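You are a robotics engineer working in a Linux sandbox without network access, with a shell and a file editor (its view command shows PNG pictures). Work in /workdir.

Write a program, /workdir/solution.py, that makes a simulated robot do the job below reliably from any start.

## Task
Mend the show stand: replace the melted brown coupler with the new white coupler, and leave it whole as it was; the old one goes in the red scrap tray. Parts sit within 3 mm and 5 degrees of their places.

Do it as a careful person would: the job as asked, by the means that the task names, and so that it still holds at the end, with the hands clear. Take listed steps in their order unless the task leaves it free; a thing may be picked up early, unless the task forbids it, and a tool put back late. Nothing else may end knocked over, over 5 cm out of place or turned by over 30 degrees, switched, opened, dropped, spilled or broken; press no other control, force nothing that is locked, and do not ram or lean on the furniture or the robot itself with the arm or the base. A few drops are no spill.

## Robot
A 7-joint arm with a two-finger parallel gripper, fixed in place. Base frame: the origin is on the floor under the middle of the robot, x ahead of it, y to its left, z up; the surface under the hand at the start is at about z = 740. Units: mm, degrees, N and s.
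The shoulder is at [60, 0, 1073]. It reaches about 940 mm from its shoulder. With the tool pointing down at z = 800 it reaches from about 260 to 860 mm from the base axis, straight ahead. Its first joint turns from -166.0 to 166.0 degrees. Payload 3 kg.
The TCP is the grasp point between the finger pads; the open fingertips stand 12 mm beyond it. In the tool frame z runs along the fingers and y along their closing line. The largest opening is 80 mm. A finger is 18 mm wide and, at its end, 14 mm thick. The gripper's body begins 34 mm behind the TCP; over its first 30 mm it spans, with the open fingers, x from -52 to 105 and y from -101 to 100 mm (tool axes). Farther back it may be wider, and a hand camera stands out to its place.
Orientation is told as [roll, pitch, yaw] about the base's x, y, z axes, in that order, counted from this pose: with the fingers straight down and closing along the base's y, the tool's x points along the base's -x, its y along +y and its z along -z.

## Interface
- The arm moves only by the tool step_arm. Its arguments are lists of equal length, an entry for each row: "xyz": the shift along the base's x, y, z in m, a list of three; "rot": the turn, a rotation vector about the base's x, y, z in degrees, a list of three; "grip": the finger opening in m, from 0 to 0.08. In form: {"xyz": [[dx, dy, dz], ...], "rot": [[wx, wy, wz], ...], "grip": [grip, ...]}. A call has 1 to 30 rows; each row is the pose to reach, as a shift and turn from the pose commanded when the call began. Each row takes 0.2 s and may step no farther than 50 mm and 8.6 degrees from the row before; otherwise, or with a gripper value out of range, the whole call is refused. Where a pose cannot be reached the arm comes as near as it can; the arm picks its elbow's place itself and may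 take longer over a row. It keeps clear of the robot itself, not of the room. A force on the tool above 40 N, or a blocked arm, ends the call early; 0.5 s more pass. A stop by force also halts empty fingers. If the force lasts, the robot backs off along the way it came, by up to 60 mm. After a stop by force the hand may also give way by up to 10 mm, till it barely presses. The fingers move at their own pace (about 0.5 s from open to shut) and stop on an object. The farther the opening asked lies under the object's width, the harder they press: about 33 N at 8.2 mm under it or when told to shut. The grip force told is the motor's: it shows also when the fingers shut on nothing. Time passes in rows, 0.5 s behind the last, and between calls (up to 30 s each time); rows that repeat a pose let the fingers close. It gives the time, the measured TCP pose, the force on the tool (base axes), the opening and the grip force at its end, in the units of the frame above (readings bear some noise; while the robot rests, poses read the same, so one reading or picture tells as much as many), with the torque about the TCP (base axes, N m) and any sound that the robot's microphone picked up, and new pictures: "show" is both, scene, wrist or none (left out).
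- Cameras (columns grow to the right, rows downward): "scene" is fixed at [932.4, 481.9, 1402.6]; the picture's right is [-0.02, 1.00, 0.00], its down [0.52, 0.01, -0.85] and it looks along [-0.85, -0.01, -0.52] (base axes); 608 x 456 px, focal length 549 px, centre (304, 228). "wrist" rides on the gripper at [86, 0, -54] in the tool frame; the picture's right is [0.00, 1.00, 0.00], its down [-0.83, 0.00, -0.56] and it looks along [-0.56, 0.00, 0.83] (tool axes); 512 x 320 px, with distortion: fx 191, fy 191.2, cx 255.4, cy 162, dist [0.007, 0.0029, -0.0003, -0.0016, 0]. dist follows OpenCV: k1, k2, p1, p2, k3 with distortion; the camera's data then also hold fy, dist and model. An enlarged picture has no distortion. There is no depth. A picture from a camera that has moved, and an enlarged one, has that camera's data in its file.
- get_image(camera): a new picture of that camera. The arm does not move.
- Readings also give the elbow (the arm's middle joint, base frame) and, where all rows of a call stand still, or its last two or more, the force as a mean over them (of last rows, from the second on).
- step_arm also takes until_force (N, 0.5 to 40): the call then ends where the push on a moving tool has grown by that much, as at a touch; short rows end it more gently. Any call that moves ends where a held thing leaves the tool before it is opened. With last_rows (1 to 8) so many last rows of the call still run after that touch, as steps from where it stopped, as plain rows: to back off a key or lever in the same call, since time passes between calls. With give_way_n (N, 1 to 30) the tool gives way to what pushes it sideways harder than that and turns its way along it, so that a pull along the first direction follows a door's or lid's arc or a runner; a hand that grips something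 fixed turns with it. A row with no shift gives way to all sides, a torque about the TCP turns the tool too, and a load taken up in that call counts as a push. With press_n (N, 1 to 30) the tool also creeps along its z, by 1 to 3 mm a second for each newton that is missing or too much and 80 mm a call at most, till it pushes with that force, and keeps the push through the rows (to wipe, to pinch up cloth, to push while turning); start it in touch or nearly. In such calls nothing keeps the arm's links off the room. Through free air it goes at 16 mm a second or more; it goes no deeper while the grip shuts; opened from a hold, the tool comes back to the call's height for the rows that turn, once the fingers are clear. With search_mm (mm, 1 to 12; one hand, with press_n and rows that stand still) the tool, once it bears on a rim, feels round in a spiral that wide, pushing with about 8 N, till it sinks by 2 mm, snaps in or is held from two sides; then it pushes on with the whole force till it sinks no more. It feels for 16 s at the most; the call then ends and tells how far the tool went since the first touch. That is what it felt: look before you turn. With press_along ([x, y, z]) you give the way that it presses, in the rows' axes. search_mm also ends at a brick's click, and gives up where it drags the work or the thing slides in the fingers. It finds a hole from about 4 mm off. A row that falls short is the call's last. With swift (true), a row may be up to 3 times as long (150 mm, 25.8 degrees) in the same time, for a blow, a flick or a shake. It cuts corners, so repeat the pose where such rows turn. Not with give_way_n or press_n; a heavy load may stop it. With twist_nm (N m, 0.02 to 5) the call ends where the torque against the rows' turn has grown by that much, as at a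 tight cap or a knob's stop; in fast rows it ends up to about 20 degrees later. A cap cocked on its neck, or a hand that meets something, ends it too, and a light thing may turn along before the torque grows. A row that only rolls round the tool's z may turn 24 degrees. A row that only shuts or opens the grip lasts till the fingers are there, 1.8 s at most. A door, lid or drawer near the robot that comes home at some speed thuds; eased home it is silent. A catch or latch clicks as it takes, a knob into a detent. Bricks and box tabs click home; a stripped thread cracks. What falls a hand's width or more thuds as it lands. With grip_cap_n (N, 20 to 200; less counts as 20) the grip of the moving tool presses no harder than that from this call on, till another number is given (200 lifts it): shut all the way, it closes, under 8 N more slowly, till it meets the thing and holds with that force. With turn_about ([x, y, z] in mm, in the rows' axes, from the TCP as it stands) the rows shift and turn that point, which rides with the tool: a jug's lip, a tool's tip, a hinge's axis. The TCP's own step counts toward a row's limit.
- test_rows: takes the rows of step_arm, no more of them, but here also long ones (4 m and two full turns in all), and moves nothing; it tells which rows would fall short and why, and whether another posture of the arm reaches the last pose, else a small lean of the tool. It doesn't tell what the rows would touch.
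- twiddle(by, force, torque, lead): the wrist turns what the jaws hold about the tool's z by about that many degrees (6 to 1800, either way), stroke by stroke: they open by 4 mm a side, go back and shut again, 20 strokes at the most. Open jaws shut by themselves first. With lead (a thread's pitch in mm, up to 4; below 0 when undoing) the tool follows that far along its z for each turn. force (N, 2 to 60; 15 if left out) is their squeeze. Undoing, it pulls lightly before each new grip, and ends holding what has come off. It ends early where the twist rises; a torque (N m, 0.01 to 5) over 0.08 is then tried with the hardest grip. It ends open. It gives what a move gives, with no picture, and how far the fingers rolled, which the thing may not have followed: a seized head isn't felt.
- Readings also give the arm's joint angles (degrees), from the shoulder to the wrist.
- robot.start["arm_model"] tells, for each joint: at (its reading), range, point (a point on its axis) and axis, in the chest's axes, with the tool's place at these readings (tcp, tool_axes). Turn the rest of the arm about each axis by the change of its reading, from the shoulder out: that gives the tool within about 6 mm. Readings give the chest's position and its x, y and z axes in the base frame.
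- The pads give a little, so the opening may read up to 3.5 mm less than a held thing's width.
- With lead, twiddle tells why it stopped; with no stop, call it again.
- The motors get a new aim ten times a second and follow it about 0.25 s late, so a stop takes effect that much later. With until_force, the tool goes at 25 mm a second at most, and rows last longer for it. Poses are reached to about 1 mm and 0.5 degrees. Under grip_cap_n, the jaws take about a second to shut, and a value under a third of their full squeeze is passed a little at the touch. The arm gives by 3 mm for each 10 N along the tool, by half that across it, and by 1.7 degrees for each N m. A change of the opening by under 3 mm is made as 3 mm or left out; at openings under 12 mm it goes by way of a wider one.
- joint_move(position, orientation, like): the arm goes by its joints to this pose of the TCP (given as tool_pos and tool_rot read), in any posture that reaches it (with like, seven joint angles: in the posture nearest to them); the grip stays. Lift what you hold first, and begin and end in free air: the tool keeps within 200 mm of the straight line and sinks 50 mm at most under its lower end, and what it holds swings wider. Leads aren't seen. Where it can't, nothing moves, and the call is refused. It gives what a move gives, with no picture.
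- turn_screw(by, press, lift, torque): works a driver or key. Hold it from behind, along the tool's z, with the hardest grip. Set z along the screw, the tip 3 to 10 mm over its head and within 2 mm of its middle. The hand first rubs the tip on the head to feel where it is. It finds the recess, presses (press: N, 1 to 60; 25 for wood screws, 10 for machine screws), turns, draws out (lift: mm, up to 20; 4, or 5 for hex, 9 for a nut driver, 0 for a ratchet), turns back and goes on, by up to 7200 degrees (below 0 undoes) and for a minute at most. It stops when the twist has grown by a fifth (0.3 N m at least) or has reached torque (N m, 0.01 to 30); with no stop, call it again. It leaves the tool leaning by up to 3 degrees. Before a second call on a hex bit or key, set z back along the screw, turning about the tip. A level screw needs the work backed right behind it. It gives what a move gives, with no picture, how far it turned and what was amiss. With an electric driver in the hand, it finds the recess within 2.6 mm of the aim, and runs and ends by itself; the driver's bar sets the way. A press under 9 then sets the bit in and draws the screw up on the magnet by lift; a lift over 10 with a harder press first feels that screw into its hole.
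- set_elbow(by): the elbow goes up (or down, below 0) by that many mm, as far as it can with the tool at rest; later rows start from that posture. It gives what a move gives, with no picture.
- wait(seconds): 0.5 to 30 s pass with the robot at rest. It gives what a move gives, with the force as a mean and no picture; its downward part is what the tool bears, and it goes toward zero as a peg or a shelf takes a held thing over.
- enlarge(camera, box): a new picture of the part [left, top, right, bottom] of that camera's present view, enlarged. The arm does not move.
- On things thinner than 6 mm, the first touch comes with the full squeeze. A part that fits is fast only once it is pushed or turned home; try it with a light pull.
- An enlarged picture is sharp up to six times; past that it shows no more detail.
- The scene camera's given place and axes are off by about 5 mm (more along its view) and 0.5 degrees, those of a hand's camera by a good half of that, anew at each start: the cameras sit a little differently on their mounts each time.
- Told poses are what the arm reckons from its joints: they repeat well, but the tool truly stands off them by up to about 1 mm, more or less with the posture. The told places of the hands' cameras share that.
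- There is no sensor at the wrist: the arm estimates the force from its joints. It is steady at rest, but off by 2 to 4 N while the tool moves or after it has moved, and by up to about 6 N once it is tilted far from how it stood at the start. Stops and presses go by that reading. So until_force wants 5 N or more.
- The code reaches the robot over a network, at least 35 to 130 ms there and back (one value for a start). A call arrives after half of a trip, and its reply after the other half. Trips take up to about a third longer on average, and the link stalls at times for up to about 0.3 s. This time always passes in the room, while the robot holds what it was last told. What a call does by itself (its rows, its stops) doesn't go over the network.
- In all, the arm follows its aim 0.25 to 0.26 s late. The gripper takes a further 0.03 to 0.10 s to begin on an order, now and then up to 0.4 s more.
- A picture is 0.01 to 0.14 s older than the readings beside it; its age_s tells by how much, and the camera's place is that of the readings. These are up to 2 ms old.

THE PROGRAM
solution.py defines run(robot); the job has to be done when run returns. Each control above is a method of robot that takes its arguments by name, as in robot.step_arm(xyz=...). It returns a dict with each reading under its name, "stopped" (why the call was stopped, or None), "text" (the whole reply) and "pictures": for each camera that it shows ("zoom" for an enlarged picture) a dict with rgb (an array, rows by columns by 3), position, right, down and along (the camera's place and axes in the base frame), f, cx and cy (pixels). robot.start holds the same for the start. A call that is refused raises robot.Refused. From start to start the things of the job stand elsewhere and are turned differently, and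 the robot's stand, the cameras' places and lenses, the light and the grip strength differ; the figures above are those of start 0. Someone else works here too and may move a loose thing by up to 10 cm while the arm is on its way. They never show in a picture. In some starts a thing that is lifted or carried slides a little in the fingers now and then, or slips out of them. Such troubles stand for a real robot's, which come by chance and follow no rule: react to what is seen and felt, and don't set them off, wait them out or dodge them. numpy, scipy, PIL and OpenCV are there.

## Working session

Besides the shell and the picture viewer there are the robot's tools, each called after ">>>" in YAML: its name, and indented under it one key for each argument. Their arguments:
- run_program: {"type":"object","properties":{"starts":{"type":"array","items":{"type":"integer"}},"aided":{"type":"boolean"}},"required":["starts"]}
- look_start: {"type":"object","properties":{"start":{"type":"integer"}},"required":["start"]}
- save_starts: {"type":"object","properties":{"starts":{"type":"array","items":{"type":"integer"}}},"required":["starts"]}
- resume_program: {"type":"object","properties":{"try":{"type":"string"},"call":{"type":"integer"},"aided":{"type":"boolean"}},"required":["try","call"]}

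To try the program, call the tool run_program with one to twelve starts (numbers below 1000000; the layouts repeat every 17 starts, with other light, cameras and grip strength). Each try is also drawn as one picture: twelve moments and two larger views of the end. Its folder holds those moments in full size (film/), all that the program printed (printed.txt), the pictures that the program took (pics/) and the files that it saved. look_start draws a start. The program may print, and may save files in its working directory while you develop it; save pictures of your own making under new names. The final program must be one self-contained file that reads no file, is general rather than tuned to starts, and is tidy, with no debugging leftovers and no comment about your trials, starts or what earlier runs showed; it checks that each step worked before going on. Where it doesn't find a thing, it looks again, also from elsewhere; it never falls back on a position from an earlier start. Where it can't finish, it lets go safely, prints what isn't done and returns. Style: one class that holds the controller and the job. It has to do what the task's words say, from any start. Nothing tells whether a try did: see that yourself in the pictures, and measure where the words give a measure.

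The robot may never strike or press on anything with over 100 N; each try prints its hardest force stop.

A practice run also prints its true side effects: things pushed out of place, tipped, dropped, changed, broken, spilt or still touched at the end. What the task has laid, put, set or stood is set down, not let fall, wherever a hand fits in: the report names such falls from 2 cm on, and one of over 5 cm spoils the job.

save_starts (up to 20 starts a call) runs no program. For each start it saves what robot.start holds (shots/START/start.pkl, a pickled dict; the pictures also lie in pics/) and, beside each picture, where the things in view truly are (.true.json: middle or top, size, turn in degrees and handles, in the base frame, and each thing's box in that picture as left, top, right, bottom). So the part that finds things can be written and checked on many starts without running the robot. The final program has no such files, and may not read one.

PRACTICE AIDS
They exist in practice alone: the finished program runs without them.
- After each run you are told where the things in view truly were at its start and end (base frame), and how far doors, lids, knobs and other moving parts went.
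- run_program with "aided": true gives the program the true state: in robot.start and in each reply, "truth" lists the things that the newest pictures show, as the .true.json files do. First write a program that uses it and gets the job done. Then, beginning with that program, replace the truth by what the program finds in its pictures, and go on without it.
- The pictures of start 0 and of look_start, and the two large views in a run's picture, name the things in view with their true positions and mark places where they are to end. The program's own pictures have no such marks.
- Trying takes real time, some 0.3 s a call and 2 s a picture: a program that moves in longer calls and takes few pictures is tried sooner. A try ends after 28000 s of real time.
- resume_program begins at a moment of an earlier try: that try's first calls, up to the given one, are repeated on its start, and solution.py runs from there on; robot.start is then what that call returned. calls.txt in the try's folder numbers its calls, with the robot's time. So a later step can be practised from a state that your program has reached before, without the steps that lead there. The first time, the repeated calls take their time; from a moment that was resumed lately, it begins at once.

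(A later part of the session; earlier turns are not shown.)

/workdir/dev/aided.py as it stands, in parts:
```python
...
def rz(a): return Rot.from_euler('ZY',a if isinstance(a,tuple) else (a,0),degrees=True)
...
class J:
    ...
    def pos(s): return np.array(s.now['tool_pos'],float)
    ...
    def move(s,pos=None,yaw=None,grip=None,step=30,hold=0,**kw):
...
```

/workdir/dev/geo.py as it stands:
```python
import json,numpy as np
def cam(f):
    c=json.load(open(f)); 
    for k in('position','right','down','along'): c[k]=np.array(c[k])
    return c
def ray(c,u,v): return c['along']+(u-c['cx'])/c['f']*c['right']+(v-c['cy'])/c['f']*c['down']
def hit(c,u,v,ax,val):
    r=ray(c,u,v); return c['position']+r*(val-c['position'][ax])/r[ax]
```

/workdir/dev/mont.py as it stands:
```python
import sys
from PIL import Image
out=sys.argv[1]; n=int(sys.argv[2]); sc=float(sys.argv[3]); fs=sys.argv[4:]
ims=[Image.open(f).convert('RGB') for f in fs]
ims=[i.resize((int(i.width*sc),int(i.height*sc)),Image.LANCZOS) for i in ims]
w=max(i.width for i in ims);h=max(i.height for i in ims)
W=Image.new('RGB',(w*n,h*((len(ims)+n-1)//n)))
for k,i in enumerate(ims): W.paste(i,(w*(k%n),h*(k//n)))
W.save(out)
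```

```bash
cd /workdir; cat dev/aided.py > solution.py; cat >> solution.py <<'E'
def run(robot):
    s=J(robot)
    T={t['name']:t for t in s.robot.start['truth']}
    c=np.array(T['teal platter']['centre']); x,y=c[:2]
    Y=np.degrees(np.arctan2(y,x-60)); n=rz(Y).apply([1,0,0])
    def pj(t): print(t,s.now['tool_pos'],s.now['joint angles'],s.now['elbow']); s.aim=s.pos; s.arot=s.rot
    try:
        s.now=robot.joint_move(position=list((c-n*60)[:2])+[1080],orientation=[0,0,Y],like=[Y,10,0,100,0,70,0]); pj('jm')
    except robot.Refused as e: print('refused',e); return
    s.move([*(c-n*60)[:2],1080],(Y,34),80,hold=2); pj('tilt')
    for a in (-80,80,0):
        s.move([x,y,960],Y+a); pj('cal')
    B=rz(T['teal platter']['yaw'])
    for o in ([-130,-200,0],[0,0,0],[60,-270,0],[0,0,0],[250,-100,0],[-170,0,0]):
        s.move([*(c+B.apply(o))[:2],950]); pj(str(o))
E
```

```text
(no output)
```

>>> run_program:
  starts: [4,15]
  aided: true

```text
start 4: the program ran to its end; ended at 0 s after 1 calls; force stops 0; side effects: none; picture: runs/012_start4/film.png
truly, at the start (base frame, mm): new white coupler middle [137.0, 487.0, 747.0], turned -90.0 degrees; teal platter middle [160.0, 590.0, 814.0], turned 0.0 degrees; model lighthouse middle [160.0, 590.0, 866.0], turned 0.0 degrees; scrap tray top [410.0, 547.0, 744.0], turned 70.0 degrees
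truly, at the end (base frame, mm): new white coupler middle [137.0, 487.0, 747.0], turned -90.0 degrees; teal platter middle [160.0, 590.0, 814.0], turned 0.0 degrees; model lighthouse middle [160.0, 590.0, 866.0], turned 0.0 degrees; scrap tray top [410.0, 547.0, 744.0], turned 70.0 degrees
refused it found no way there; nothing moved

start 15: the program ran to its end; ended at 31 s after 11 calls; force stops 0; side effects: none; picture: runs/012_start15/film.png
truly, at the start (base frame, mm): new white coupler middle [183.0, 419.0, 747.0], turned -50.0 degrees; teal platter middle [10.0, 590.0, 814.0], turned 0.0 degrees; model lighthouse middle [10.0, 590.0, 866.0], turned 0.0 degrees; scrap tray top [195.0, 612.0, 744.0], turned 0.0 degrees; black plug middle [364.0, 533.0, 746.0], turned 0.0 degrees; black plug middle [406.0, 533.0, 746.0], turned 0.0 degrees; yellow plug middle [449.0, 533.0, 746.0], turned 0.0 degrees
truly, at the end (base frame, mm): new white coupler middle [183.0, 419.0, 747.0], turned -50.0 degrees; teal platter middle [10.0, 590.0, 814.0], turned 0.0 degrees; model lighthouse middle [10.0, 590.0, 866.0], turned 0.0 degrees; scrap tray top [195.0, 612.0, 744.0], turned 0.0 degrees; show stand leaflet middle [107.0, 815.0, 873.0], turned 10.0 degrees; red scrap tray middle [195.0, 612.0, 755.0], turned 0.0 degrees
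jm [16.1, 530.0, 1080.2] [89.1, -3.1, 5.5, 120.8, 0.5, 62.2, -0.4] [52.9, 64.9, 1393.1]
tilt [14.8, 530.9, 1079.5] [93.8, 19.8, 1.4, 88.5, -0.5, 105.6, 0.3] [46.1, 184.1, 1341.9]
cal [9.3, 589.5, 959.9] [99.1, 14.8, -4.5, 116.5, 1.9, 48.7, 78.6] [41.0, 159.1, 1358.0]
cal [9.7, 590.1, 960.3] [83.5, 15.2, 11.8, 116.2, -3.9, 49.1, -77.4] [60.9, 161.1, 1357.1]
cal [10.5, 590.2, 960.1] [90.0, 14.8, 5.1, 116.5, -2.1, 48.5, 1.7] [53.1, 160.1, 1358.2]
[-130, -200, 0] [-119.7, 389.3, 949.6] [118.3, -9.3, -3.5, 149.4, -1.6, 39.6, 21.3] [50.1, 28.9, 1398.1]
[0, 0, 0] [8.9, 590.4, 950.0] [106.3, 16.1, -11.8, 116.5, 4.3, 47.9, -2.5] [29.9, 163.0, 1353.9]
[60, -270, 0] [70.1, 319.8, 949.7] [99.3, -30.4, -13.1, 168.0, -10.2, 42.1, 1.1] [93.1, -87.0, 1385.9]
[0, 0, 0] [10.6, 590.3, 950.4] [107.0, 16.1, -12.7, 116.5, 4.4, 47.9, -2.6] [29.1, 163.3, 1353.9]
[250, -100, 0] [260.0, 490.0, 950.3] [87.5, 6.6, -19.7, 130.2, 3.1, 43.5, -29.0] [93.0, 111.9, 1378.2]
[-170, 0, 0] [-159.8, 589.8, 949.4] [115.8, 21.7, -5.7, 107.8, 2.3, 50.7, 14.6] [-16.9, 177.1, 1336.0]
```

```bash
cd /workdir; python3 -c "
import sys,pickle; sys.path.append('dev')
from geo import *
for s,u,v in ((0,178,222),(1,78,240),(3,85,254),(4,52,322),(9,97,232),(13,50,318)):
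    c=cam(f'shots/{s}/pics/000_scene.json'); d=pickle.load(open(f'shots/{s}/start.pkl','rb'))
    print(s,np.round(hit(c,u,v,2,740)),d['elbow'],d['joint angles'])
"
cat dev/aided.py > solution.py; cat >> solution.py <<'E'
def run(robot):
    s=J(robot)
    T={t['name']:t for t in s.robot.start['truth']}
    c=np.array(T['teal platter']['centre']); x,y=c[:2]
    Y=np.degrees(np.arctan2(y,x-60)); n=rz(Y).apply([1,0,0])
    def pj(t): print(t,s.now['tool_pos'],s.now['joint angles'],s.now['elbow']); s.aim=s.pos; s.arot=s.rot
    pj('start')
    s.now=robot.set_elbow(by=200); pj('elbow'); print(s.now['text'][:200])
    v=s.pos[:2]-[60,0]; s.move([*([60,0]+v/np.linalg.norm(v)*max(540,np.linalg.norm(v))),1100]); pj('out')
    s.now=robot.set_elbow(by=200); pj('elbow')
    try:
        s.now=robot.joint_move(position=list((c-n*60)[:2])+[1080],orientation=[0,0,Y],like=[Y,10,0,100,0,70,0]); pj('jm')
    except robot.Refused as e: print('refused',e)
    s.move([*(c-n*60)[:2],1080],(Y,34),80,hold=2); pj('tilt')
E
```

```text
0 [-163.  168.  740.] [67.0, 24.2, 1398.9] [72.7, -10.2, 0.6, 127.1, 0.1, 63.2, 73.2]
1 [-144.  173.  740.] [44.0, -19.9, 1398.9] [53.7, -19.1, 0.9, 132.0, 0.4, 67.3, 54.6]
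3 [-159.  145.  740.] [-138.0, 7.2, 1333.1] [10.6, -49.2, 31.9, 142.1, 23.7, 82.9, 29.8]
4 [-49.  76. 740.] [-57.9, -102.0, 1359.7] [63.6, -36.7, 47.3, 132.7, 27.0, 75.8, 97.5]
9 [-174.  169.  740.] [63.1, -53.8, 1395.0] [74.7, -23.4, -11.7, 130.5, -4.9, 72.5, 65.3]
13 [-156.  165.  740.] [24.1, 20.2, 1397.2] [84.7, -10.2, 27.1, 121.4, 5.1, 67.8, 109.5]
```

>>> run_program:
  starts: [4,3,16]
  aided: true

```text
start 4: the program crashed; ended at 6 s after 5 calls; force stops 0; side effects: none; picture: runs/013_start4/film.png
truly, at the start (base frame, mm): new white coupler middle [137.0, 487.0, 747.0], turned -90.0 degrees; teal platter middle [160.0, 590.0, 814.0], turned 0.0 degrees; model lighthouse middle [160.0, 590.0, 866.0], turned 0.0 degrees; scrap tray top [410.0, 547.0, 744.0], turned 70.0 degrees
truly, at the end (base frame, mm): new white coupler middle [137.0, 487.0, 747.0], turned -90.0 degrees; teal platter middle [160.0, 590.0, 814.0], turned 0.0 degrees; model lighthouse middle [160.0, 590.0, 866.0], turned 0.0 degrees; scrap tray top [410.0, 547.0, 744.0], turned 70.0 degrees
start [-157.4, 367.2, 1129.9] [63.6, -36.7, 47.3, 132.7, 27.0, 75.8, 97.5] [-57.9, -102.0, 1359.7]
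elbow [-157.4, 367.2, 1129.9] [63.6, -36.8, 47.3, 132.7, 27.0, 75.8, 97.5] [-57.9, -102.0, 1359.7]
time_s: 0.9
tool_pos: [-157.4, 367.2, 1129.9]
tool_rot: [0.0, 0.0, 0.0]
wrist_force: [0.0, 0.0, 0.1]
wrist_torque: [-0.02, -0.01, 0.01]
opening: 80.1
gripper_force: 0.1
joint angles: [63.6, -36.8, 47.
out [-215.1, 464.6, 1099.7] [21.0, -54.0, 76.0, 112.9, 51.7, 87.4, 84.5] [-196.1, -11.8, 1275.1]
elbow [-215.0, 464.3, 1100.1] [21.2, -54.0, 75.9, 113.1, 51.7, 87.2, 84.5] [-195.9, -14.0, 1275.2]
refused it found no way there; nothing moved
SHORT [np.float64(149.97350619354782), np.float64(530.8436865419321), 1080] (np.float64(80.38027220030115), 34) time_s: 6.3
tool_pos: [-84.1, 489.1, 1093.2]
tool_rot: [-6.0, 11.8, 27.4]
wrist_force: [1.5, 0.8, -0.9]
wrist_torque: [-0.12, 0.19, -0.03]
opening: 80.1
gripper_force: 0.0
joint angles: [-5.6, -74.6, 67.7, 110.1, 68.2, 117.8, 30.6]
elbow: [-228.2, 105.1, 1187.0]
out of reach, approached as far as the arm can: row 5 (row 5: the arm would meet the robot's body; short by 10.0 mm and 2.0 degrees)
joints allow a turn about the tool's z of: [20.0, 0.0]
chest position: [0.3, 0.1, 1073.1]
chest axes: [[1.0, -0.0001, -0.0001], [0.0001, 1.0, 0.0], [0.0001, 0.0, 1.0]]
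Traceback (most recent call last):
  File "solution.py", line 126, in run
    s.move([*(c-n*60)[:2],1080],(Y,34),80,hold=2); pj('tilt')
    ~~~~~~^^^^^^^^^^^^^^^^^^^^^^^^^^^^^^^^^^^^^^^
  File "solution.py", line 25, in move
    if 'out of reach' in s.now['text']: print('SHORT',pos,yaw,s.now['text']); raise Lost()
                                                                              ^^^^^^^^^^^^
<run_path>.Lost

start 3: the program ran to its end; ended at 9 s after 5 calls; force stops 0; side effects: none; picture: runs/013_start3/film.png
truly, at the start (base frame, mm): new white coupler middle [303.0, 678.0, 747.0], turned -82.0 degrees; teal platter middle [110.0, 640.0, 814.0], turned 0.0 degrees; model lighthouse middle [110.0, 640.0, 866.0], turned 0.0 degrees; scrap tray top [272.0, 477.0, 744.0], turned 157.0 degrees
truly, at the end (base frame, mm): new white coupler middle [303.0, 678.0, 747.0], turned -82.0 degrees; teal platter middle [110.0, 640.0, 814.0], turned 0.0 degrees; model lighthouse middle [110.0, 640.0, 866.0], turned 0.0 degrees; scrap tray top [272.0, 477.0, 744.0], turned 157.0 degrees; red scrap tray middle [272.0, 477.0, 755.0], turned 157.0 degrees; show stand leaflet middle [162.0, 895.0, 873.0], turned 16.0 degrees
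start [261.3, 273.6, 1154.2] [10.6, -49.2, 31.9, 142.1, 23.7, 82.9, 29.8] [-138.0, 7.2, 1333.1]
elbow [260.9, 274.0, 1154.1] [30.8, -42.6, 17.8, 143.0, 12.1, 78.3, 41.6] [-87.1, -58.1, 1358.9]
time_s: 1.3
tool_pos: [260.9, 274.0, 1154.1]
tool_rot: [0.0, -0.2, 0.0]
wrist_force: [-0.1, 1.9, -1.3]
wrist_torque: [-0.18, -0.01, 0.07]
opening: 79.9
gripper_force: 0.0
joint angles: [30.8, -42.6, 1
out [379.8, 435.2, 1100.7] [25.3, -2.9, 28.0, 117.1, 1.3, 65.4, 52.7] [95.0, 58.8, 1392.0]
elbow [379.9, 434.8, 1100.2] [25.3, -3.0, 28.0, 117.3, 1.4, 65.2, 52.6] [94.2, 59.0, 1391.9]
jm [104.7, 580.5, 1080.6] [81.4, 5.6, 4.3, 110.1, -0.5, 64.4, 0.4] [70.9, 112.1, 1380.0]
tilt [105.9, 579.1, 1079.6] [83.8, 30.2, 2.2, 72.5, -0.6, 111.1, 0.5] [82.0, 229.0, 1304.0]

start 16: the program ran to its end; ended at 8 s after 5 calls; force stops 0; side effects: none; picture: runs/013_start16/film.png
truly, at the start (base frame, mm): new white coupler middle [228.0, 526.0, 747.0], turned -94.0 degrees; teal platter middle [110.0, 590.0, 814.0], turned 0.0 degrees; model lighthouse middle [110.0, 590.0, 866.0], turned 0.0 degrees; scrap tray top [295.0, 612.0, 744.0], turned 0.0 degrees
truly, at the end (base frame, mm): new white coupler middle [228.0, 526.0, 747.0], turned -94.0 degrees; teal platter middle [110.0, 590.0, 814.0], turned 0.0 degrees; model lighthouse middle [110.0, 590.0, 866.0], turned 0.0 degrees; scrap tray top [295.0, 612.0, 744.0], turned 0.0 degrees; red scrap tray middle [295.0, 612.0, 755.0], turned 0.0 degrees; show stand leaflet middle [153.0, 861.0, 873.0], turned -15.0 degrees
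start [-117.7, 486.7, 1148.9] [61.6, -11.2, 45.1, 115.7, 8.3, 72.4, 103.6] [7.0, 24.2, 1394.0]
elbow [-117.7, 486.7, 1148.9] [61.6, -11.1, 45.1, 115.7, 8.3, 72.4, 103.6] [7.0, 24.2, 1394.0]
time_s: 0.9
tool_pos: [-117.7, 486.7, 1148.9]
tool_rot: [0.0, 0.0, 0.0]
wrist_force: [0.3, 0.1, 0.2]
wrist_torque: [0.0, 0.03, 0.02]
opening: 80.0
gripper_force: 0.0
joint angles: [61.6, -11.1, 45.1, 
out [-125.2, 507.3, 1099.7] [61.0, -3.7, 48.2, 117.1, 3.0, 65.5, 107.8] [22.9, 59.7, 1392.0]
elbow [-124.8, 507.1, 1100.0] [61.0, -3.8, 48.1, 117.2, 3.1, 65.4, 107.7] [22.9, 59.7, 1392.0]
jm [105.2, 530.3, 1079.6] [75.0, -2.9, 9.9, 120.6, 0.8, 62.4, -0.6] [63.1, 67.0, 1392.9]
tilt [104.5, 530.1, 1080.7] [75.9, 19.8, 11.2, 88.8, -2.9, 105.5, 2.6] [89.0, 180.9, 1343.0]
```

```bash
cd /workdir; cat dev/aided.py > solution.py; cat >> solution.py <<'E'
def run(robot):
    s=J(robot)
    T={t['name']:t for t in s.robot.start['truth']}
    c=np.array(T['teal platter']['centre']); x,y=c[:2]
    Y=np.degrees(np.arctan2(y,x-60)); n=rz(Y).apply([1,0,0])
    def pj(t): print(t,s.now['tool_pos'],s.now['joint angles'],s.now['elbow']); s.aim=s.pos; s.arot=s.rot
    def jm(p,yaw,like):
        try: s.now=robot.joint_move(position=list(p),orientation=[0,0,yaw],**({'like':like} if like else {})); pj('jm'); return True
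        except robot.Refused as e: print('refused',e)
    v=s.pos[:2]-[60,0]; az=np.degrees(np.arctan2(v[1],v[0]))
    if not jm(s.pos,az,[az,-20,0,130,0,70,0]):
        s.move(yaw=az-30); pj('yaw')
        s.now=robot.set_elbow(by=200); pj('elbow')
    jm(list((c-n*60)[:2])+[1080],Y,[Y,10,0,100,0,70,0])
    s.move([*(c-n*60)[:2],1080],(Y,34),80,hold=2); pj('tilt')
E
```

```text
(no output)
```

>>> run_program:
  starts: [4,21,38]
  aided: true

```text
start 4: the program crashed; ended at 7 s after 5 calls; force stops 0; side effects: none; picture: runs/014_start4/film.png
truly, at the start (base frame, mm): new white coupler middle [137.0, 487.0, 747.0], turned -90.0 degrees; teal platter middle [160.0, 590.0, 814.0], turned 0.0 degrees; model lighthouse middle [160.0, 590.0, 866.0], turned 0.0 degrees; scrap tray top [410.0, 547.0, 744.0], turned 70.0 degrees
truly, at the end (base frame, mm): new white coupler middle [137.0, 487.0, 747.0], turned -90.0 degrees; teal platter middle [160.0, 590.0, 814.0], turned 0.0 degrees; model lighthouse middle [160.0, 590.0, 866.0], turned 0.0 degrees; scrap tray top [410.0, 547.0, 744.0], turned 70.0 degrees
refused it found no way there; nothing moved
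yaw [-157.8, 367.0, 1129.7] [62.6, -37.3, 47.9, 132.6, 27.8, 76.3, 6.3] [-61.9, -103.0, 1358.1]
elbow [-157.8, 367.0, 1129.8] [62.6, -37.3, 47.9, 132.6, 27.8, 76.3, 6.5] [-61.9, -103.0, 1358.1]
refused it found no way there; nothing moved
SHORT [np.float64(149.97350619354782), np.float64(530.8436865419321), 1080] (np.float64(80.38027220030115), 34) time_s: 7.3
tool_pos: [-23.5, 438.4, 1108.4]
tool_rot: [0.6, 14.8, 86.2]
wrist_force: [0.6, 0.4, -0.3]
wrist_torque: [-0.1, 0.06, -0.02]
opening: 80.1
gripper_force: 0.1
joint angles: [-7.2, -81.4, 61.4, 115.3, 59.3, 123.5, -39.4]
elbow: [-235.1, 111.2, 1159.0]
out of reach, approached as far as the arm can: row 6 (row 6: the arm would meet the robot's body; short by 23.0 mm and 2.0 degrees)
joints allow a turn about the tool's z of: [0.0, 0.0]
chest position: [0.2, 0.2, 1073.1]
chest axes: [[1.0, -0.0001, 0.0], [0.0001, 1.0, 0.0], [0.0, 0.0, 1.0]]
Traceback (most recent call last):
  File "solution.py", line 127, in run
    s.move([*(c-n*60)[:2],1080],(Y,34),80,hold=2); pj('tilt')
    ~~~~~~^^^^^^^^^^^^^^^^^^^^^^^^^^^^^^^^^^^^^^^
  File "solution.py", line 25, in move
    if 'out of reach' in s.now['text']: print('SHORT',pos,yaw,s.now['text']); raise Lost()
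                                                                              ^^^^^^^^^^^^
<run_path>.Lost

start 21: the program ran to its end; ended at 9 s after 3 calls; force stops 0; side effects: none; picture: runs/014_start21/film.png
truly, at the start (base frame, mm): new white coupler middle [138.0, 487.0, 747.0], turned -90.0 degrees; teal platter middle [160.0, 590.0, 814.0], turned 0.0 degrees; model lighthouse middle [160.0, 590.0, 866.0], turned 0.0 degrees; scrap tray top [410.0, 547.0, 744.0], turned 70.0 degrees
truly, at the end (base frame, mm): new white coupler middle [138.0, 487.0, 747.0], turned -90.0 degrees; teal platter middle [160.0, 590.0, 814.0], turned 0.0 degrees; model lighthouse middle [160.0, 590.0, 866.0], turned 0.0 degrees; scrap tray top [410.0, 547.0, 744.0], turned 70.0 degrees; show stand leaflet middle [265.0, 840.0, 873.0], turned 9.0 degrees; red scrap tray middle [410.0, 547.0, 755.0], turned 70.0 degrees
jm [-199.4, 495.8, 1136.0] [109.7, 0.0, 7.8, 108.8, 0.2, 71.4, 0.1] [22.0, 73.0, 1389.0]
jm [149.2, 531.7, 1079.6] [86.1, -1.9, -5.6, 119.5, 0.0, 62.3, -0.1] [72.8, 70.8, 1392.0]
tilt [150.2, 529.7, 1080.4] [84.2, 20.8, -4.6, 87.0, 1.1, 106.2, -0.9] [85.8, 187.0, 1339.1]

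start 38: the program ran to its end; ended at 7 s after 3 calls; force stops 0; side effects: none; picture: runs/014_start38/film.png
truly, at the start (base frame, mm): new white coupler middle [137.0, 487.0, 747.0], turned -90.0 degrees; teal platter middle [160.0, 590.0, 814.0], turned 0.0 degrees; model lighthouse middle [160.0, 590.0, 866.0], turned 0.0 degrees; scrap tray top [410.0, 547.0, 744.0], turned 70.0 degrees
truly, at the end (base frame, mm): new white coupler middle [137.0, 487.0, 747.0], turned -90.0 degrees; teal platter middle [160.0, 590.0, 814.0], turned 0.0 degrees; model lighthouse middle [160.0, 590.0, 866.0], turned 0.0 degrees; scrap tray top [410.0, 547.0, 744.0], turned 70.0 degrees; show stand leaflet middle [264.0, 840.0, 873.0], turned 9.0 degrees; red scrap tray middle [410.0, 547.0, 755.0], turned 70.0 degrees
jm [492.5, 228.8, 1142.3] [29.2, -12.5, -1.2, 121.9, -0.3, 70.7, 0.3] [71.1, 4.2, 1398.9]
jm [150.1, 530.8, 1079.8] [73.5, -1.9, 6.7, 119.4, 0.4, 62.5, -0.3] [71.3, 71.0, 1392.1]
tilt [150.0, 530.5, 1080.7] [78.7, 20.6, 2.1, 87.1, -0.6, 105.9, 0.7] [94.0, 185.1, 1340.1]
```

```bash
cd /workdir; ls runs/014_start4/film | tail -2; python3 dev/mont.py dev/m.png 3 0.9 shots/4/pics/000_scene.png runs/014_start4/film/$(ls runs/014_start4/film | tail -1) shots/4/pics/000_wrist.png; cat shots/4/pics/000_wrist.json
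```

```text
10_7s.png
11_7s.png
{"position": [-243.3, 365.9, 1184.5], "right": [-0.0002, 1.0, -0.0004], "down": [0.8259, 0.0004, 0.5638], "along": [0.5638, -0.0002, -0.8259], "f": 191.0, "cx": 255.4, "cy": 162.0, "fy": 191.2, "dist": [0.007, 0.0029, -0.0003, -0.0016, 0], "model": "radial", "age_s": 0.044}
```

View /workdir/dev/m.png

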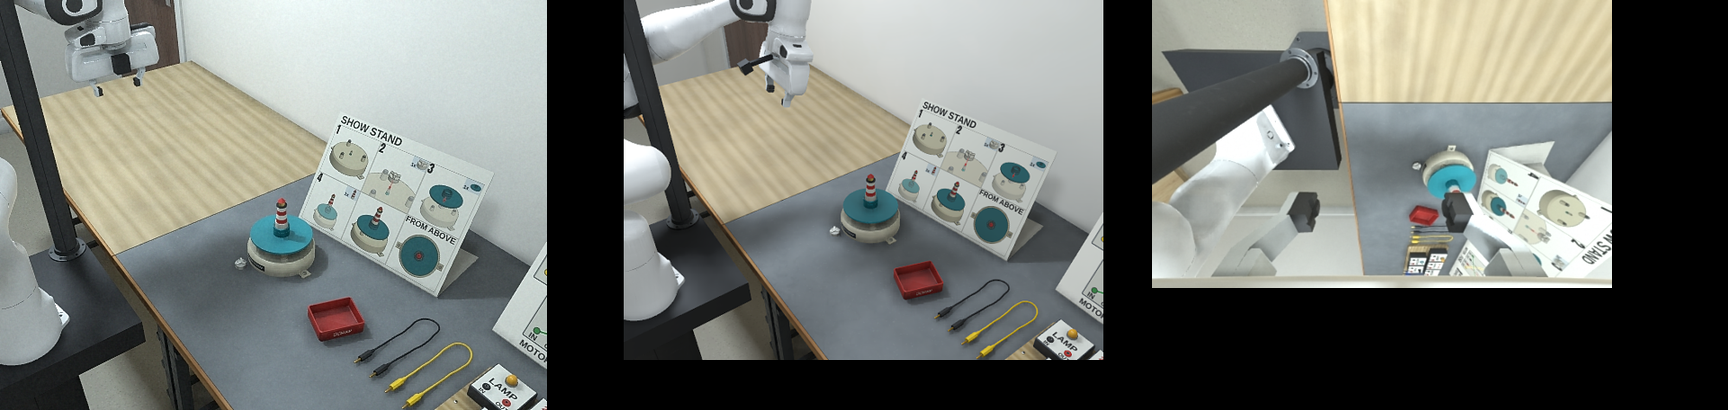

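```bash
cd /workdir; python3 -c "
import sys,pickle; sys.path.append('dev')
from geo import *
def tri(a,b):
    A=np.zeros((3,3));B=np.zeros(3)
    for c,u,v in (a,b):
        r=ray(c,u,v); r/=np.linalg.norm(r); M=np.eye(3)-np.outer(r,r); A+=M; B+=M@c['position']
    return np.round(np.linalg.solve(A,B))
print(tri((cam('shots/4/pics/000_scene.json'),74,279),(cam('shots/4/pics/000_wrist.json'),163,76)))
print(tri((cam('shots/2/pics/000_scene.json'),-50,279),(cam('shots/2/pics/000_wrist.json'),112,62)), hit(cam('shots/2/pics/000_wrist.json'),112,62,2,740),hit(cam('shots/7/pics/000_wrist.json'),118,37,2,740),hit(cam('shots/4/pics/000_wrist.json'),163,76,2,740),hit(cam('shots/4/pics/000_scene.json'),74,279,2,740))
d=pickle.load(open('shots/4/start.pkl','rb')); print(d['arm_model'])
"
```

```text
[-163.  162.  733.]
[-176.  150.  772.] [-167.95808447  172.13675293  740.        ] [-171.67556456  172.68555829  740.        ] [-164.23534961  166.55605935  740.        ] [-155.08475112  159.60215643  740.        ]
{'at': [63.59, -36.75, 47.29, 132.69, 26.96, 75.85, 97.48], 'range': [[-164.0, 164.0], [-99.0, 99.0], [-164.0, 164.0], [6.0, 174.0], [-164.0, 164.0], [-33.0, 179.0], [-209.0, 119.0]], 'point': [[60.0, 0.0, 0.0], [60.0, 0.0, 0.0], [-24.1, -169.3, 253.2], [-58.4, -102.2, 286.7], [-146.1, 280.0, 263.9], [-146.1, 280.0, 263.9], [-157.5, 367.2, 156.9]], 'axis': [[0.0, 0.0, 1.0], [-0.8956, 0.4448, 0.0], [-0.2661, -0.5358, 0.8013], [-0.8694, -0.2256, -0.4396], [-0.1256, 0.9614, -0.245], [-0.9916, -0.1295, -0.0001], [0.0002, -0.0005, -1.0]], 'slides': [False, False, False, False, False, False, False], 'tcp': [-157.4, 367.1, 56.9], 'tool_axes': [[-1.0, 0.0007, -0.0002], [0.0007, 1.0, -0.0005], [0.0002, -0.0005, -1.0]]}
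```

>>> save_starts:
  starts: [100,101,102,103,104,105,106,107,108,109,110,111,112,113,114,115,116,117,118,119]

```text
shots/100: start.pkl, pics/000_scene.true.json, pics/000_wrist.true.json
shots/101: start.pkl, pics/000_scene.true.json, pics/000_wrist.true.json
shots/102: start.pkl, pics/000_scene.true.json, pics/000_wrist.true.json
shots/103: start.pkl, pics/000_scene.true.json, pics/000_wrist.true.json
shots/104: start.pkl, pics/000_scene.true.json, pics/000_wrist.true.json
shots/105: start.pkl, pics/000_scene.true.json, pics/000_wrist.true.json
shots/106: start.pkl, pics/000_scene.true.json, pics/000_wrist.true.json
shots/107: start.pkl, pics/000_scene.true.json, pics/000_wrist.true.json
shots/108: start.pkl, pics/000_scene.true.json, pics/000_wrist.true.json
shots/109: start.pkl, pics/000_scene.true.json, pics/000_wrist.true.json
shots/110: start.pkl, pics/000_scene.true.json, pics/000_wrist.true.json
shots/111: start.pkl, pics/000_scene.true.json, pics/000_wrist.true.json
shots/112: start.pkl, pics/000_scene.true.json, pics/000_wrist.true.json
shots/113: start.pkl, pics/000_scene.true.json, pics/000_wrist.true.json
shots/114: start.pkl, pics/000_scene.true.json, pics/000_wrist.true.json
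shots/115: start.pkl, pics/000_scene.true.json, pics/000_wrist.true.json
shots/116: start.pkl, pics/000_scene.true.json, pics/000_wrist.true.json
shots/117: start.pkl, pics/000_scene.true.json, pics/000_wrist.true.json
shots/118: start.pkl, pics/000_scene.true.json, pics/000_wrist.true.json
shots/119: start.pkl, pics/000_scene.true.json, pics/000_wrist.true.json
```

>>> save_starts:
  starts: [120,121,122,123,124,125,126,127,128,129,130,131,132,133,134,135,136,137,138,139]

```text
shots/120: start.pkl, pics/000_scene.true.json, pics/000_wrist.true.json
shots/121: start.pkl, pics/000_scene.true.json, pics/000_wrist.true.json
shots/122: start.pkl, pics/000_scene.true.json, pics/000_wrist.true.json
shots/123: start.pkl, pics/000_scene.true.json, pics/000_wrist.true.json
shots/124: start.pkl, pics/000_scene.true.json, pics/000_wrist.true.json
shots/125: start.pkl, pics/000_scene.true.json, pics/000_wrist.true.json
shots/126: start.pkl, pics/000_scene.true.json, pics/000_wrist.true.json
shots/127: start.pkl, pics/000_scene.true.json, pics/000_wrist.true.json
shots/128: start.pkl, pics/000_scene.true.json, pics/000_wrist.true.json
shots/129: start.pkl, pics/000_scene.true.json, pics/000_wrist.true.json
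shots/130: start.pkl, pics/000_scene.true.json, pics/000_wrist.true.json
shots/131: start.pkl, pics/000_scene.true.json, pics/000_wrist.true.json
shots/132: start.pkl, pics/000_scene.true.json, pics/000_wrist.true.json
shots/133: start.pkl, pics/000_scene.true.json, pics/000_wrist.true.json
shots/134: start.pkl, pics/000_scene.true.json, pics/000_wrist.true.json
shots/135: start.pkl, pics/000_scene.true.json, pics/000_wrist.true.json
shots/136: start.pkl, pics/000_scene.true.json, pics/000_wrist.true.json
shots/137: start.pkl, pics/000_scene.true.json, pics/000_wrist.true.json
shots/138: start.pkl, pics/000_scene.true.json, pics/000_wrist.true.json
shots/139: start.pkl, pics/000_scene.true.json, pics/000_wrist.true.json
```

```bash
cd /workdir; python3 -c "
import pickle,glob
for s in range(100,140):
    d=pickle.load(open(f'shots/{s}/start.pkl','rb'))
    if d['tool_pos'][0]<50 or d['elbow'][0]<-20 or d['tool_pos'][2]<1080: print(s,s%17,d['tool_pos'],d['joint angles'],d['elbow'])
"
```

```text
100 15 [-212.7, 351.3, 1095.8] [56.1, -43.3, 59.9, 132.6, 37.7, 76.2, 97.1] [-103.0, -115.2, 1330.8]
114 12 [271.0, 262.6, 1173.8] [9.7, -48.6, 29.6, 139.6, 21.8, 85.4, 28.5] [-134.2, 7.9, 1336.0]
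117 15 [25.0, 442.1, 1170.9] [55.7, -25.7, 32.7, 125.7, 13.9, 76.8, 82.5] [-19.0, -35.9, 1387.9]
120 1 [-204.3, 519.8, 1104.1] [123.6, 4.8, -6.9, 107.6, 0.7, 67.6, 116.6] [7.8, 96.2, 1380.9]
121 2 [-182.9, 367.5, 1194.1] [47.4, -47.1, 53.7, 120.5, 36.2, 91.7, 91.3] [-123.0, -100.8, 1324.0]
126 7 [-26.0, 481.0, 1121.8] [31.5, -27.1, 60.0, 123.5, 24.5, 72.5, 80.7] [-68.9, 5.1, 1373.0]
129 10 [-37.3, 413.8, 1146.1] [65.6, -28.9, 31.9, 131.8, 15.4, 73.9, 89.8] [-17.2, -64.9, 1383.8]
133 14 [220.7, 352.5, 1189.7] [6.7, -46.4, 41.8, 130.0, 28.9, 88.4, 37.4] [-131.0, 33.0, 1336.0]
136 0 [-14.8, 403.7, 1149.6] [65.7, -31.2, 29.0, 133.6, 15.1, 74.8, 87.0] [-18.1, -76.1, 1380.9]
139 3 [-176.2, 371.0, 1097.3] [55.7, -39.8, 56.7, 133.7, 33.9, 73.9, 94.6] [-91.1, -100.0, 1344.9]
```

```bash
cd /workdir; cat dev/aided.py > solution.py; cat >> solution.py <<'E'
def run(robot):
    s=J(robot)
    T={t['name']:t for t in s.robot.start['truth']}
    c=np.array(T['teal platter']['centre']); x,y=c[:2]
    Y=np.degrees(np.arctan2(y,x-60)); n=rz(Y).apply([1,0,0])
    def pj(t): print(t,s.now['tool_pos'],s.now['joint angles'],s.now['elbow']); s.aim=s.pos; s.arot=s.rot
    def jm(p,yaw,like):
        try: s.now=robot.joint_move(position=list(p),orientation=[0,0,yaw],**({'like':like} if like else {})); pj('jm'); return True
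        except robot.Refused as e: print('refused',e)
    try:
        s.move([*s.pos[:2],1380]); pj('up'); robot.get_image(camera='wrist')
        if not jm(list((c-n*60)[:2])+[1080],Y,[Y,10,0,100,0,70,0]):
            s.now=robot.set_elbow(by=200); pj('elbow')
            s.move([250,350,1380],50); pj('across')
            jm(list((c-n*60)[:2])+[1080],Y,[Y,10,0,100,0,70,0])
    except Lost: pass
E
```

```text
(no output)
```

>>> run_program:
  starts: [4,100,121]
  aided: true

```text
start 4: the program ran to its end; ended at 3 s after 1 calls; force stops 0; side effects: none; picture: runs/017_start4/film.png
truly, at the start (base frame, mm): new white coupler middle [137.0, 487.0, 747.0], turned -90.0 degrees; teal platter middle [160.0, 590.0, 814.0], turned 0.0 degrees; model lighthouse middle [160.0, 590.0, 866.0], turned 0.0 degrees; scrap tray top [410.0, 547.0, 744.0], turned 70.0 degrees
truly, at the end (base frame, mm): new white coupler middle [137.0, 487.0, 747.0], turned -90.0 degrees; teal platter middle [160.0, 590.0, 814.0], turned 0.0 degrees; model lighthouse middle [160.0, 590.0, 866.0], turned 0.0 degrees; scrap tray top [410.0, 547.0, 744.0], turned 70.0 degrees
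SHORT [np.float64(-157.4), np.float64(367.2), 1380] None time_s: 2.7
tool_pos: [-157.5, 366.8, 1241.1]
tool_rot: [0.0, 0.0, -0.1]
wrist_force: [-0.2, 0.6, -1.2]
wrist_torque: [-0.15, 0.13, 0.02]
opening: 80.1
gripper_force: 0.1
joint angles: [21.7, -69.4, 48.9, 112.4, 51.6, 115.8, 72.5]
elbow: [-219.9, -45.0, 1235.1]
out of reach, approached as far as the arm can: row 5 (row 5: the arm would meet the robot's body; short by 28.0 mm and 0.0 degrees)
joints allow a turn about the tool's z of: [60.0, -10.0]
chest position: [0.2, 0.1, 1073.1]
chest axes: [[1.0, 0.0, 0.0], [0.0, 1.0, 0.0], [0.0, 0.0, 1.0]]

start 100: the program ran to its end; ended at 2 s after 1 calls; force stops 0; side effects: none; picture: runs/017_start100/film.png
truly, at the start (base frame, mm): new white coupler middle [183.0, 419.0, 747.0], turned -50.0 degrees; teal platter middle [10.0, 590.0, 814.0], turned 0.0 degrees; model lighthouse middle [10.0, 590.0, 866.0], turned 0.0 degrees; scrap tray top [195.0, 612.0, 744.0], turned 0.0 degrees
truly, at the end (base frame, mm): new white coupler middle [183.0, 419.0, 747.0], turned -50.0 degrees; teal platter middle [10.0, 590.0, 814.0], turned 0.0 degrees; model lighthouse middle [10.0, 590.0, 866.0], turned 0.0 degrees; scrap tray top [195.0, 612.0, 744.0], turned 0.0 degrees
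SHORT [np.float64(-212.7), np.float64(351.3), 1380] None time_s: 1.6
tool_pos: [-212.5, 351.1, 1229.4]
tool_rot: [0.1, 0.0, 0.0]
wrist_force: [1.8, 0.0, -0.2]
wrist_torque: [-0.09, 0.2, -0.07]
opening: 80.0
gripper_force: 0.1
joint angles: [55.0, -41.3, 51.1, 115.2, 31.0, 93.1, 99.9]
elbow: [-90.1, -102.1, 1345.0]
out of reach, approached as far as the arm can: row 5 (row 5: the arm would meet the robot's body; short by 8.0 mm and 0.0 degrees)
joints allow a turn about the tool's z of: [50.0, -10.0]
chest position: [0.0, -0.2, 1072.9]
chest axes: [[1.0, 0.0, 0.0], [0.0, 1.0, 0.0], [0.0, 0.0, 1.0]]

start 121: the program ran to its end; ended at 1 s after 1 calls; force stops 0; side effects: none; picture: runs/017_start121/film.png
truly, at the start (base frame, mm): new white coupler middle [269.0, 576.0, 747.0], turned -133.0 degrees; teal platter middle [160.0, 690.0, 814.0], turned 0.0 degrees; model lighthouse middle [160.0, 690.0, 866.0], turned 0.0 degrees; scrap tray top [345.0, 712.0, 744.0], turned 0.0 degrees
truly, at the end (base frame, mm): new white coupler middle [269.0, 576.0, 747.0], turned -133.0 degrees; teal platter middle [160.0, 690.0, 814.0], turned 0.0 degrees; model lighthouse middle [160.0, 690.0, 866.0], turned 0.0 degrees; scrap tray top [345.0, 712.0, 744.0], turned 0.0 degrees
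SHORT [np.float64(-182.9), np.float64(367.5), 1380] None time_s: 1.1
tool_pos: [-183.1, 367.7, 1239.1]
tool_rot: [-0.1, 0.0, 0.0]
wrist_force: [0.5, 0.8, -1.2]
wrist_torque: [0.01, 0.15, -0.02]
opening: 80.0
gripper_force: 0.0
joint angles: [46.3, -45.0, 51.6, 113.6, 33.9, 96.9, 92.6]
elbow: [-116.0, -91.0, 1332.9]
out of reach, approached as far as the arm can: row 2 (row 2: the arm would meet the robot's body; short by 8.0 mm and 0.0 degrees)
joints allow a turn about the tool's z of: [50.0, 0.0]
chest position: [-0.1, 0.4, 1073.1]
chest axes: [[1.0, 0.0, 0.0], [0.0, 1.0, -0.0001], [0.0, 0.0001, 1.0]]
```

```bash
cd /workdir; cat dev/aided.py > solution.py; cat >> solution.py <<'E'
def run(robot):
    s=J(robot)
    s.move([450,450,1250],90); s.move([450,450,1250],205); s.move([450,450,1300],(205,-45)); robot.get_image(camera='wrist')
E
```

```text
(no output)
```

>>> run_program:
  starts: [14]

```text
start 14: the program crashed; ended at 9 s after 3 calls; force stops 0; side effects: none; picture: runs/018_start14/film.png
truly, at the start (base frame, mm): new white coupler middle [148.0, 521.0, 747.0], turned -10.0 degrees; teal platter middle [60.0, 690.0, 814.0], turned 0.0 degrees; model lighthouse middle [60.0, 690.0, 866.0], turned 0.0 degrees; scrap tray top [312.0, 587.0, 744.0], turned -104.0 degrees
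truly, at the end (base frame, mm): new white coupler middle [148.0, 521.0, 747.0], turned -10.0 degrees; teal platter middle [60.0, 690.0, 814.0], turned 0.0 degrees; model lighthouse middle [60.0, 690.0, 866.0], turned 0.0 degrees; scrap tray top [312.0, 587.0, 744.0], turned -104.0 degrees
SHORT [450, 450, 1300] (205, -45) time_s: 8.5
tool_pos: [449.2, 449.8, 1273.8]
tool_rot: [0.1, -21.4, -155.2]
wrist_force: [-0.9, -0.4, -0.1]
wrist_torque: [0.07, -0.04, -0.01]
opening: 79.9
gripper_force: 0.0
joint angles: [42.0, 38.7, 10.1, 28.6, 3.9, 132.6, -151.8]
elbow: [243.9, 185.0, 1268.9]
out of reach, approached as far as the arm can: row 4 (row 4: the arm is stretched; short by 10.0 mm and 8.0 degrees)
joints allow a turn about the tool's z of: [280.0, -60.0]
chest position: [-0.1, 0.0, 1072.9]
chest axes: [[1.0, 0.0, 0.0001], [0.0, 1.0, 0.0001], [-0.0001, -0.0001, 1.0]]
Traceback (most recent call last):
  File "solution.py", line 115, in run
    s.move([450,450,1250],90); s.move([450,450,1250],205); s.move([450,450,1300],(205,-45)); robot.get_image(camera='wrist')
                                                           ~~~~~~^^^^^^^^^^^^^^^^^^^^^^^^^^
  File "solution.py", line 25, in move
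    if 'out of reach' in s.now['text']: print('SHORT',pos,yaw,s.now['text']); raise Lost()
                                                                              ^^^^^^^^^^^^
<run_path>.Lost
```

```bash
cd /workdir; f=$(ls runs/018_start14/pics/*wrist.png | tail -1); cat ${f%.png}.json; python3 -c "
from PIL import Image
Image.open('$f').rotate(180).save('dev/a.png')"; python3 dev/mont.py dev/m.png 3 0.9 dev/a.png shots/121/pics/000_scene.png shots/100/pics/000_scene.png
```

```text
{"position": [298.4, 331.1, 1184.6], "right": [-0.0004, 1.0, -0.0003], "down": [0.8265, 0.0005, 0.563], "along": [0.563, -0.0001, -0.8265], "f": 191.0, "cx": 255.4, "cy": 162.0, "fy": 191.2, "dist": [0.007, 0.0029, -0.0003, -0.0016, 0], "model": "radial", "age_s": 0.08}
```

View /workdir/dev/m.png

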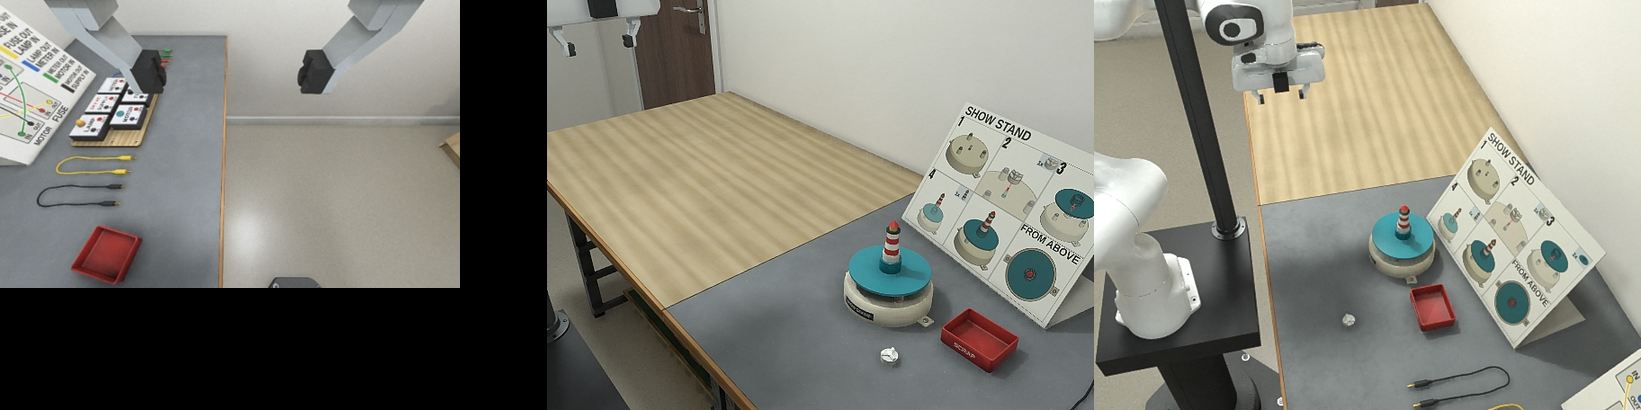

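```bash
cd /workdir
cat dev/aided.py > solution.py; cat >> solution.py <<'E'
def run(robot):
    s=J(robot)
    T={t['name']:t for t in s.robot.start['truth']}
    c=np.array(T['teal platter']['centre']); x,y=c[:2]
    Y=np.degrees(np.arctan2(y,x-60)); n=rz(Y).apply([1,0,0])
    def pj(t): print(t,s.now['tool_pos'],s.now['joint angles'],s.now['elbow']); s.aim=s.pos; s.arot=s.rot
    def jm(p,yaw,like):
        try: s.now=robot.joint_move(position=list(p),orientation=[0,0,yaw],**({'like':like} if like else {})); pj('jm'); return True
        except robot.Refused as e: print('refused',e)
    def pol(a,r,z): return np.array([60+r*np.cos(np.radians(a)),r*np.sin(np.radians(a)),z])
    z0=s.pos[2]
    best=None
    for a in (170,190):
      for r,z in ((140,1350),(100,1400),(170,1250),(120,1300)):
        W=[(140,470,z0,60),(155,450,z0,100),(a,420,z0,a-50),(a,r,z,a-50),(140,r,z,100),(110,r,z,90),(80,r,z,80),(Y,530,1100,Y)]
        t=robot.test_rows(xyz=[list((pol(*w[:3])-s.pos)/1000) for w in W],rot=[[0,0,w[3]] for w in W],grip=[.08]*len(W))
        print(a,r,z,t['text'][:150])
        if best is None and 'would fall short' not in t: best=W
    print(t.keys())
E
```

```text
(no output)
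```

>>> run_program:
  starts: [4,121]
  aided: true

```text
start 4: the program ran to its end; ended at 1 s after 8 calls; force stops 0; side effects: none; picture: runs/019_start4/film.png
truly, at the start (base frame, mm): new white coupler middle [137.0, 487.0, 747.0], turned -90.0 degrees; teal platter middle [160.0, 590.0, 814.0], turned 0.0 degrees; model lighthouse middle [160.0, 590.0, 866.0], turned 0.0 degrees; scrap tray top [410.0, 547.0, 744.0], turned 70.0 degrees
truly, at the end (base frame, mm): new white coupler middle [137.0, 487.0, 747.0], turned -90.0 degrees; teal platter middle [160.0, 590.0, 814.0], turned 0.0 degrees; model lighthouse middle [160.0, 590.0, 866.0], turned 0.0 degrees; scrap tray top [410.0, 547.0, 744.0], turned 70.0 degrees
170 140 1350 every row is in reach
170 100 1400 every row is in reach
170 170 1250 would fall short: row 5, 6, 7, 8 (row 5: the arm would meet the robot's body; short by 29.0 mm and 7.0 degrees; another posture of the arm reaches the
170 120 1300 every row is in reach
190 140 1350 every row is in reach
190 100 1400 every row is in reach
190 170 1250 would fall short: row 5, 6, 7, 8 (row 5: the arm would meet the robot's body; short by 26.0 mm and 7.0 degrees; another posture of the arm reaches the
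190 120 1300 every row is in reach
dict_keys(['stopped', 'text', 'every row is in reach', 'truth', 'pictures'])

start 121: the program ran to its end; ended at 0 s after 8 calls; force stops 0; side effects: none; picture: runs/019_start121/film.png
truly, at the start (base frame, mm): new white coupler middle [269.0, 576.0, 747.0], turned -133.0 degrees; teal platter middle [160.0, 690.0, 814.0], turned 0.0 degrees; model lighthouse middle [160.0, 690.0, 866.0], turned 0.0 degrees; scrap tray top [345.0, 712.0, 744.0], turned 0.0 degrees
truly, at the end (base frame, mm): new white coupler middle [269.0, 576.0, 747.0], turned -133.0 degrees; teal platter middle [160.0, 690.0, 814.0], turned 0.0 degrees; model lighthouse middle [160.0, 690.0, 866.0], turned 0.0 degrees; scrap tray top [345.0, 712.0, 744.0], turned 0.0 degrees
170 140 1350 every row is in reach
170 100 1400 every row is in reach
170 170 1250 would fall short: row 6, 7 (row 6: the arm would meet the robot's body; short by 88.0 mm and 10.0 degrees; another posture of the arm reaches the last
170 120 1300 every row is in reach
190 140 1350 every row is in reach
190 100 1400 every row is in reach
190 170 1250 would fall short: row 6 (row 6: the arm would meet the robot's body; short by 89.0 mm and 10.0 degrees; another posture of the arm reaches the last po
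190 120 1300 every row is in reach
dict_keys(['stopped', 'text', 'every row is in reach', 'truth', 'pictures'])
```

```bash
cd /workdir
python3 - <<'E'
s=open('/workdir/dev/aided.py').read()
a=s.index("    v=s.pos[:2]-[60,0]"); b=s.index("    s.move([*(c-n*60)[:2],1080],(Y,34)")
s=s[:a]+"""    def jm():
        s.now=s.robot.joint_move(position=list((c-n*60)[:2])+[1080],orientation=[0,0,Y],like=[Y,10,0,100,0,70,0]); s.aim=s.pos; s.arot=s.rot
    try: jm()
    except s.robot.Refused:
        print('detour'); z0=s.pos[2]
        for a,r,z,w in [(140,470,z0,60),(155,450,z0,100),(180,420,z0,130),(180,120,1350,130),(140,120,1350,100),(110,120,1350,90),(80,120,1350,80),(70,480,1200,70)]:
            s.move([60+r*np.cos(np.radians(a)),r*np.sin(np.radians(a)),z],w)
        print(s.now['joint angles']); jm()
"""+s[b:]
open('/workdir/dev/aided.py','w').write(s)
E
cp dev/aided.py solution.py
```

```text
(no output)
```

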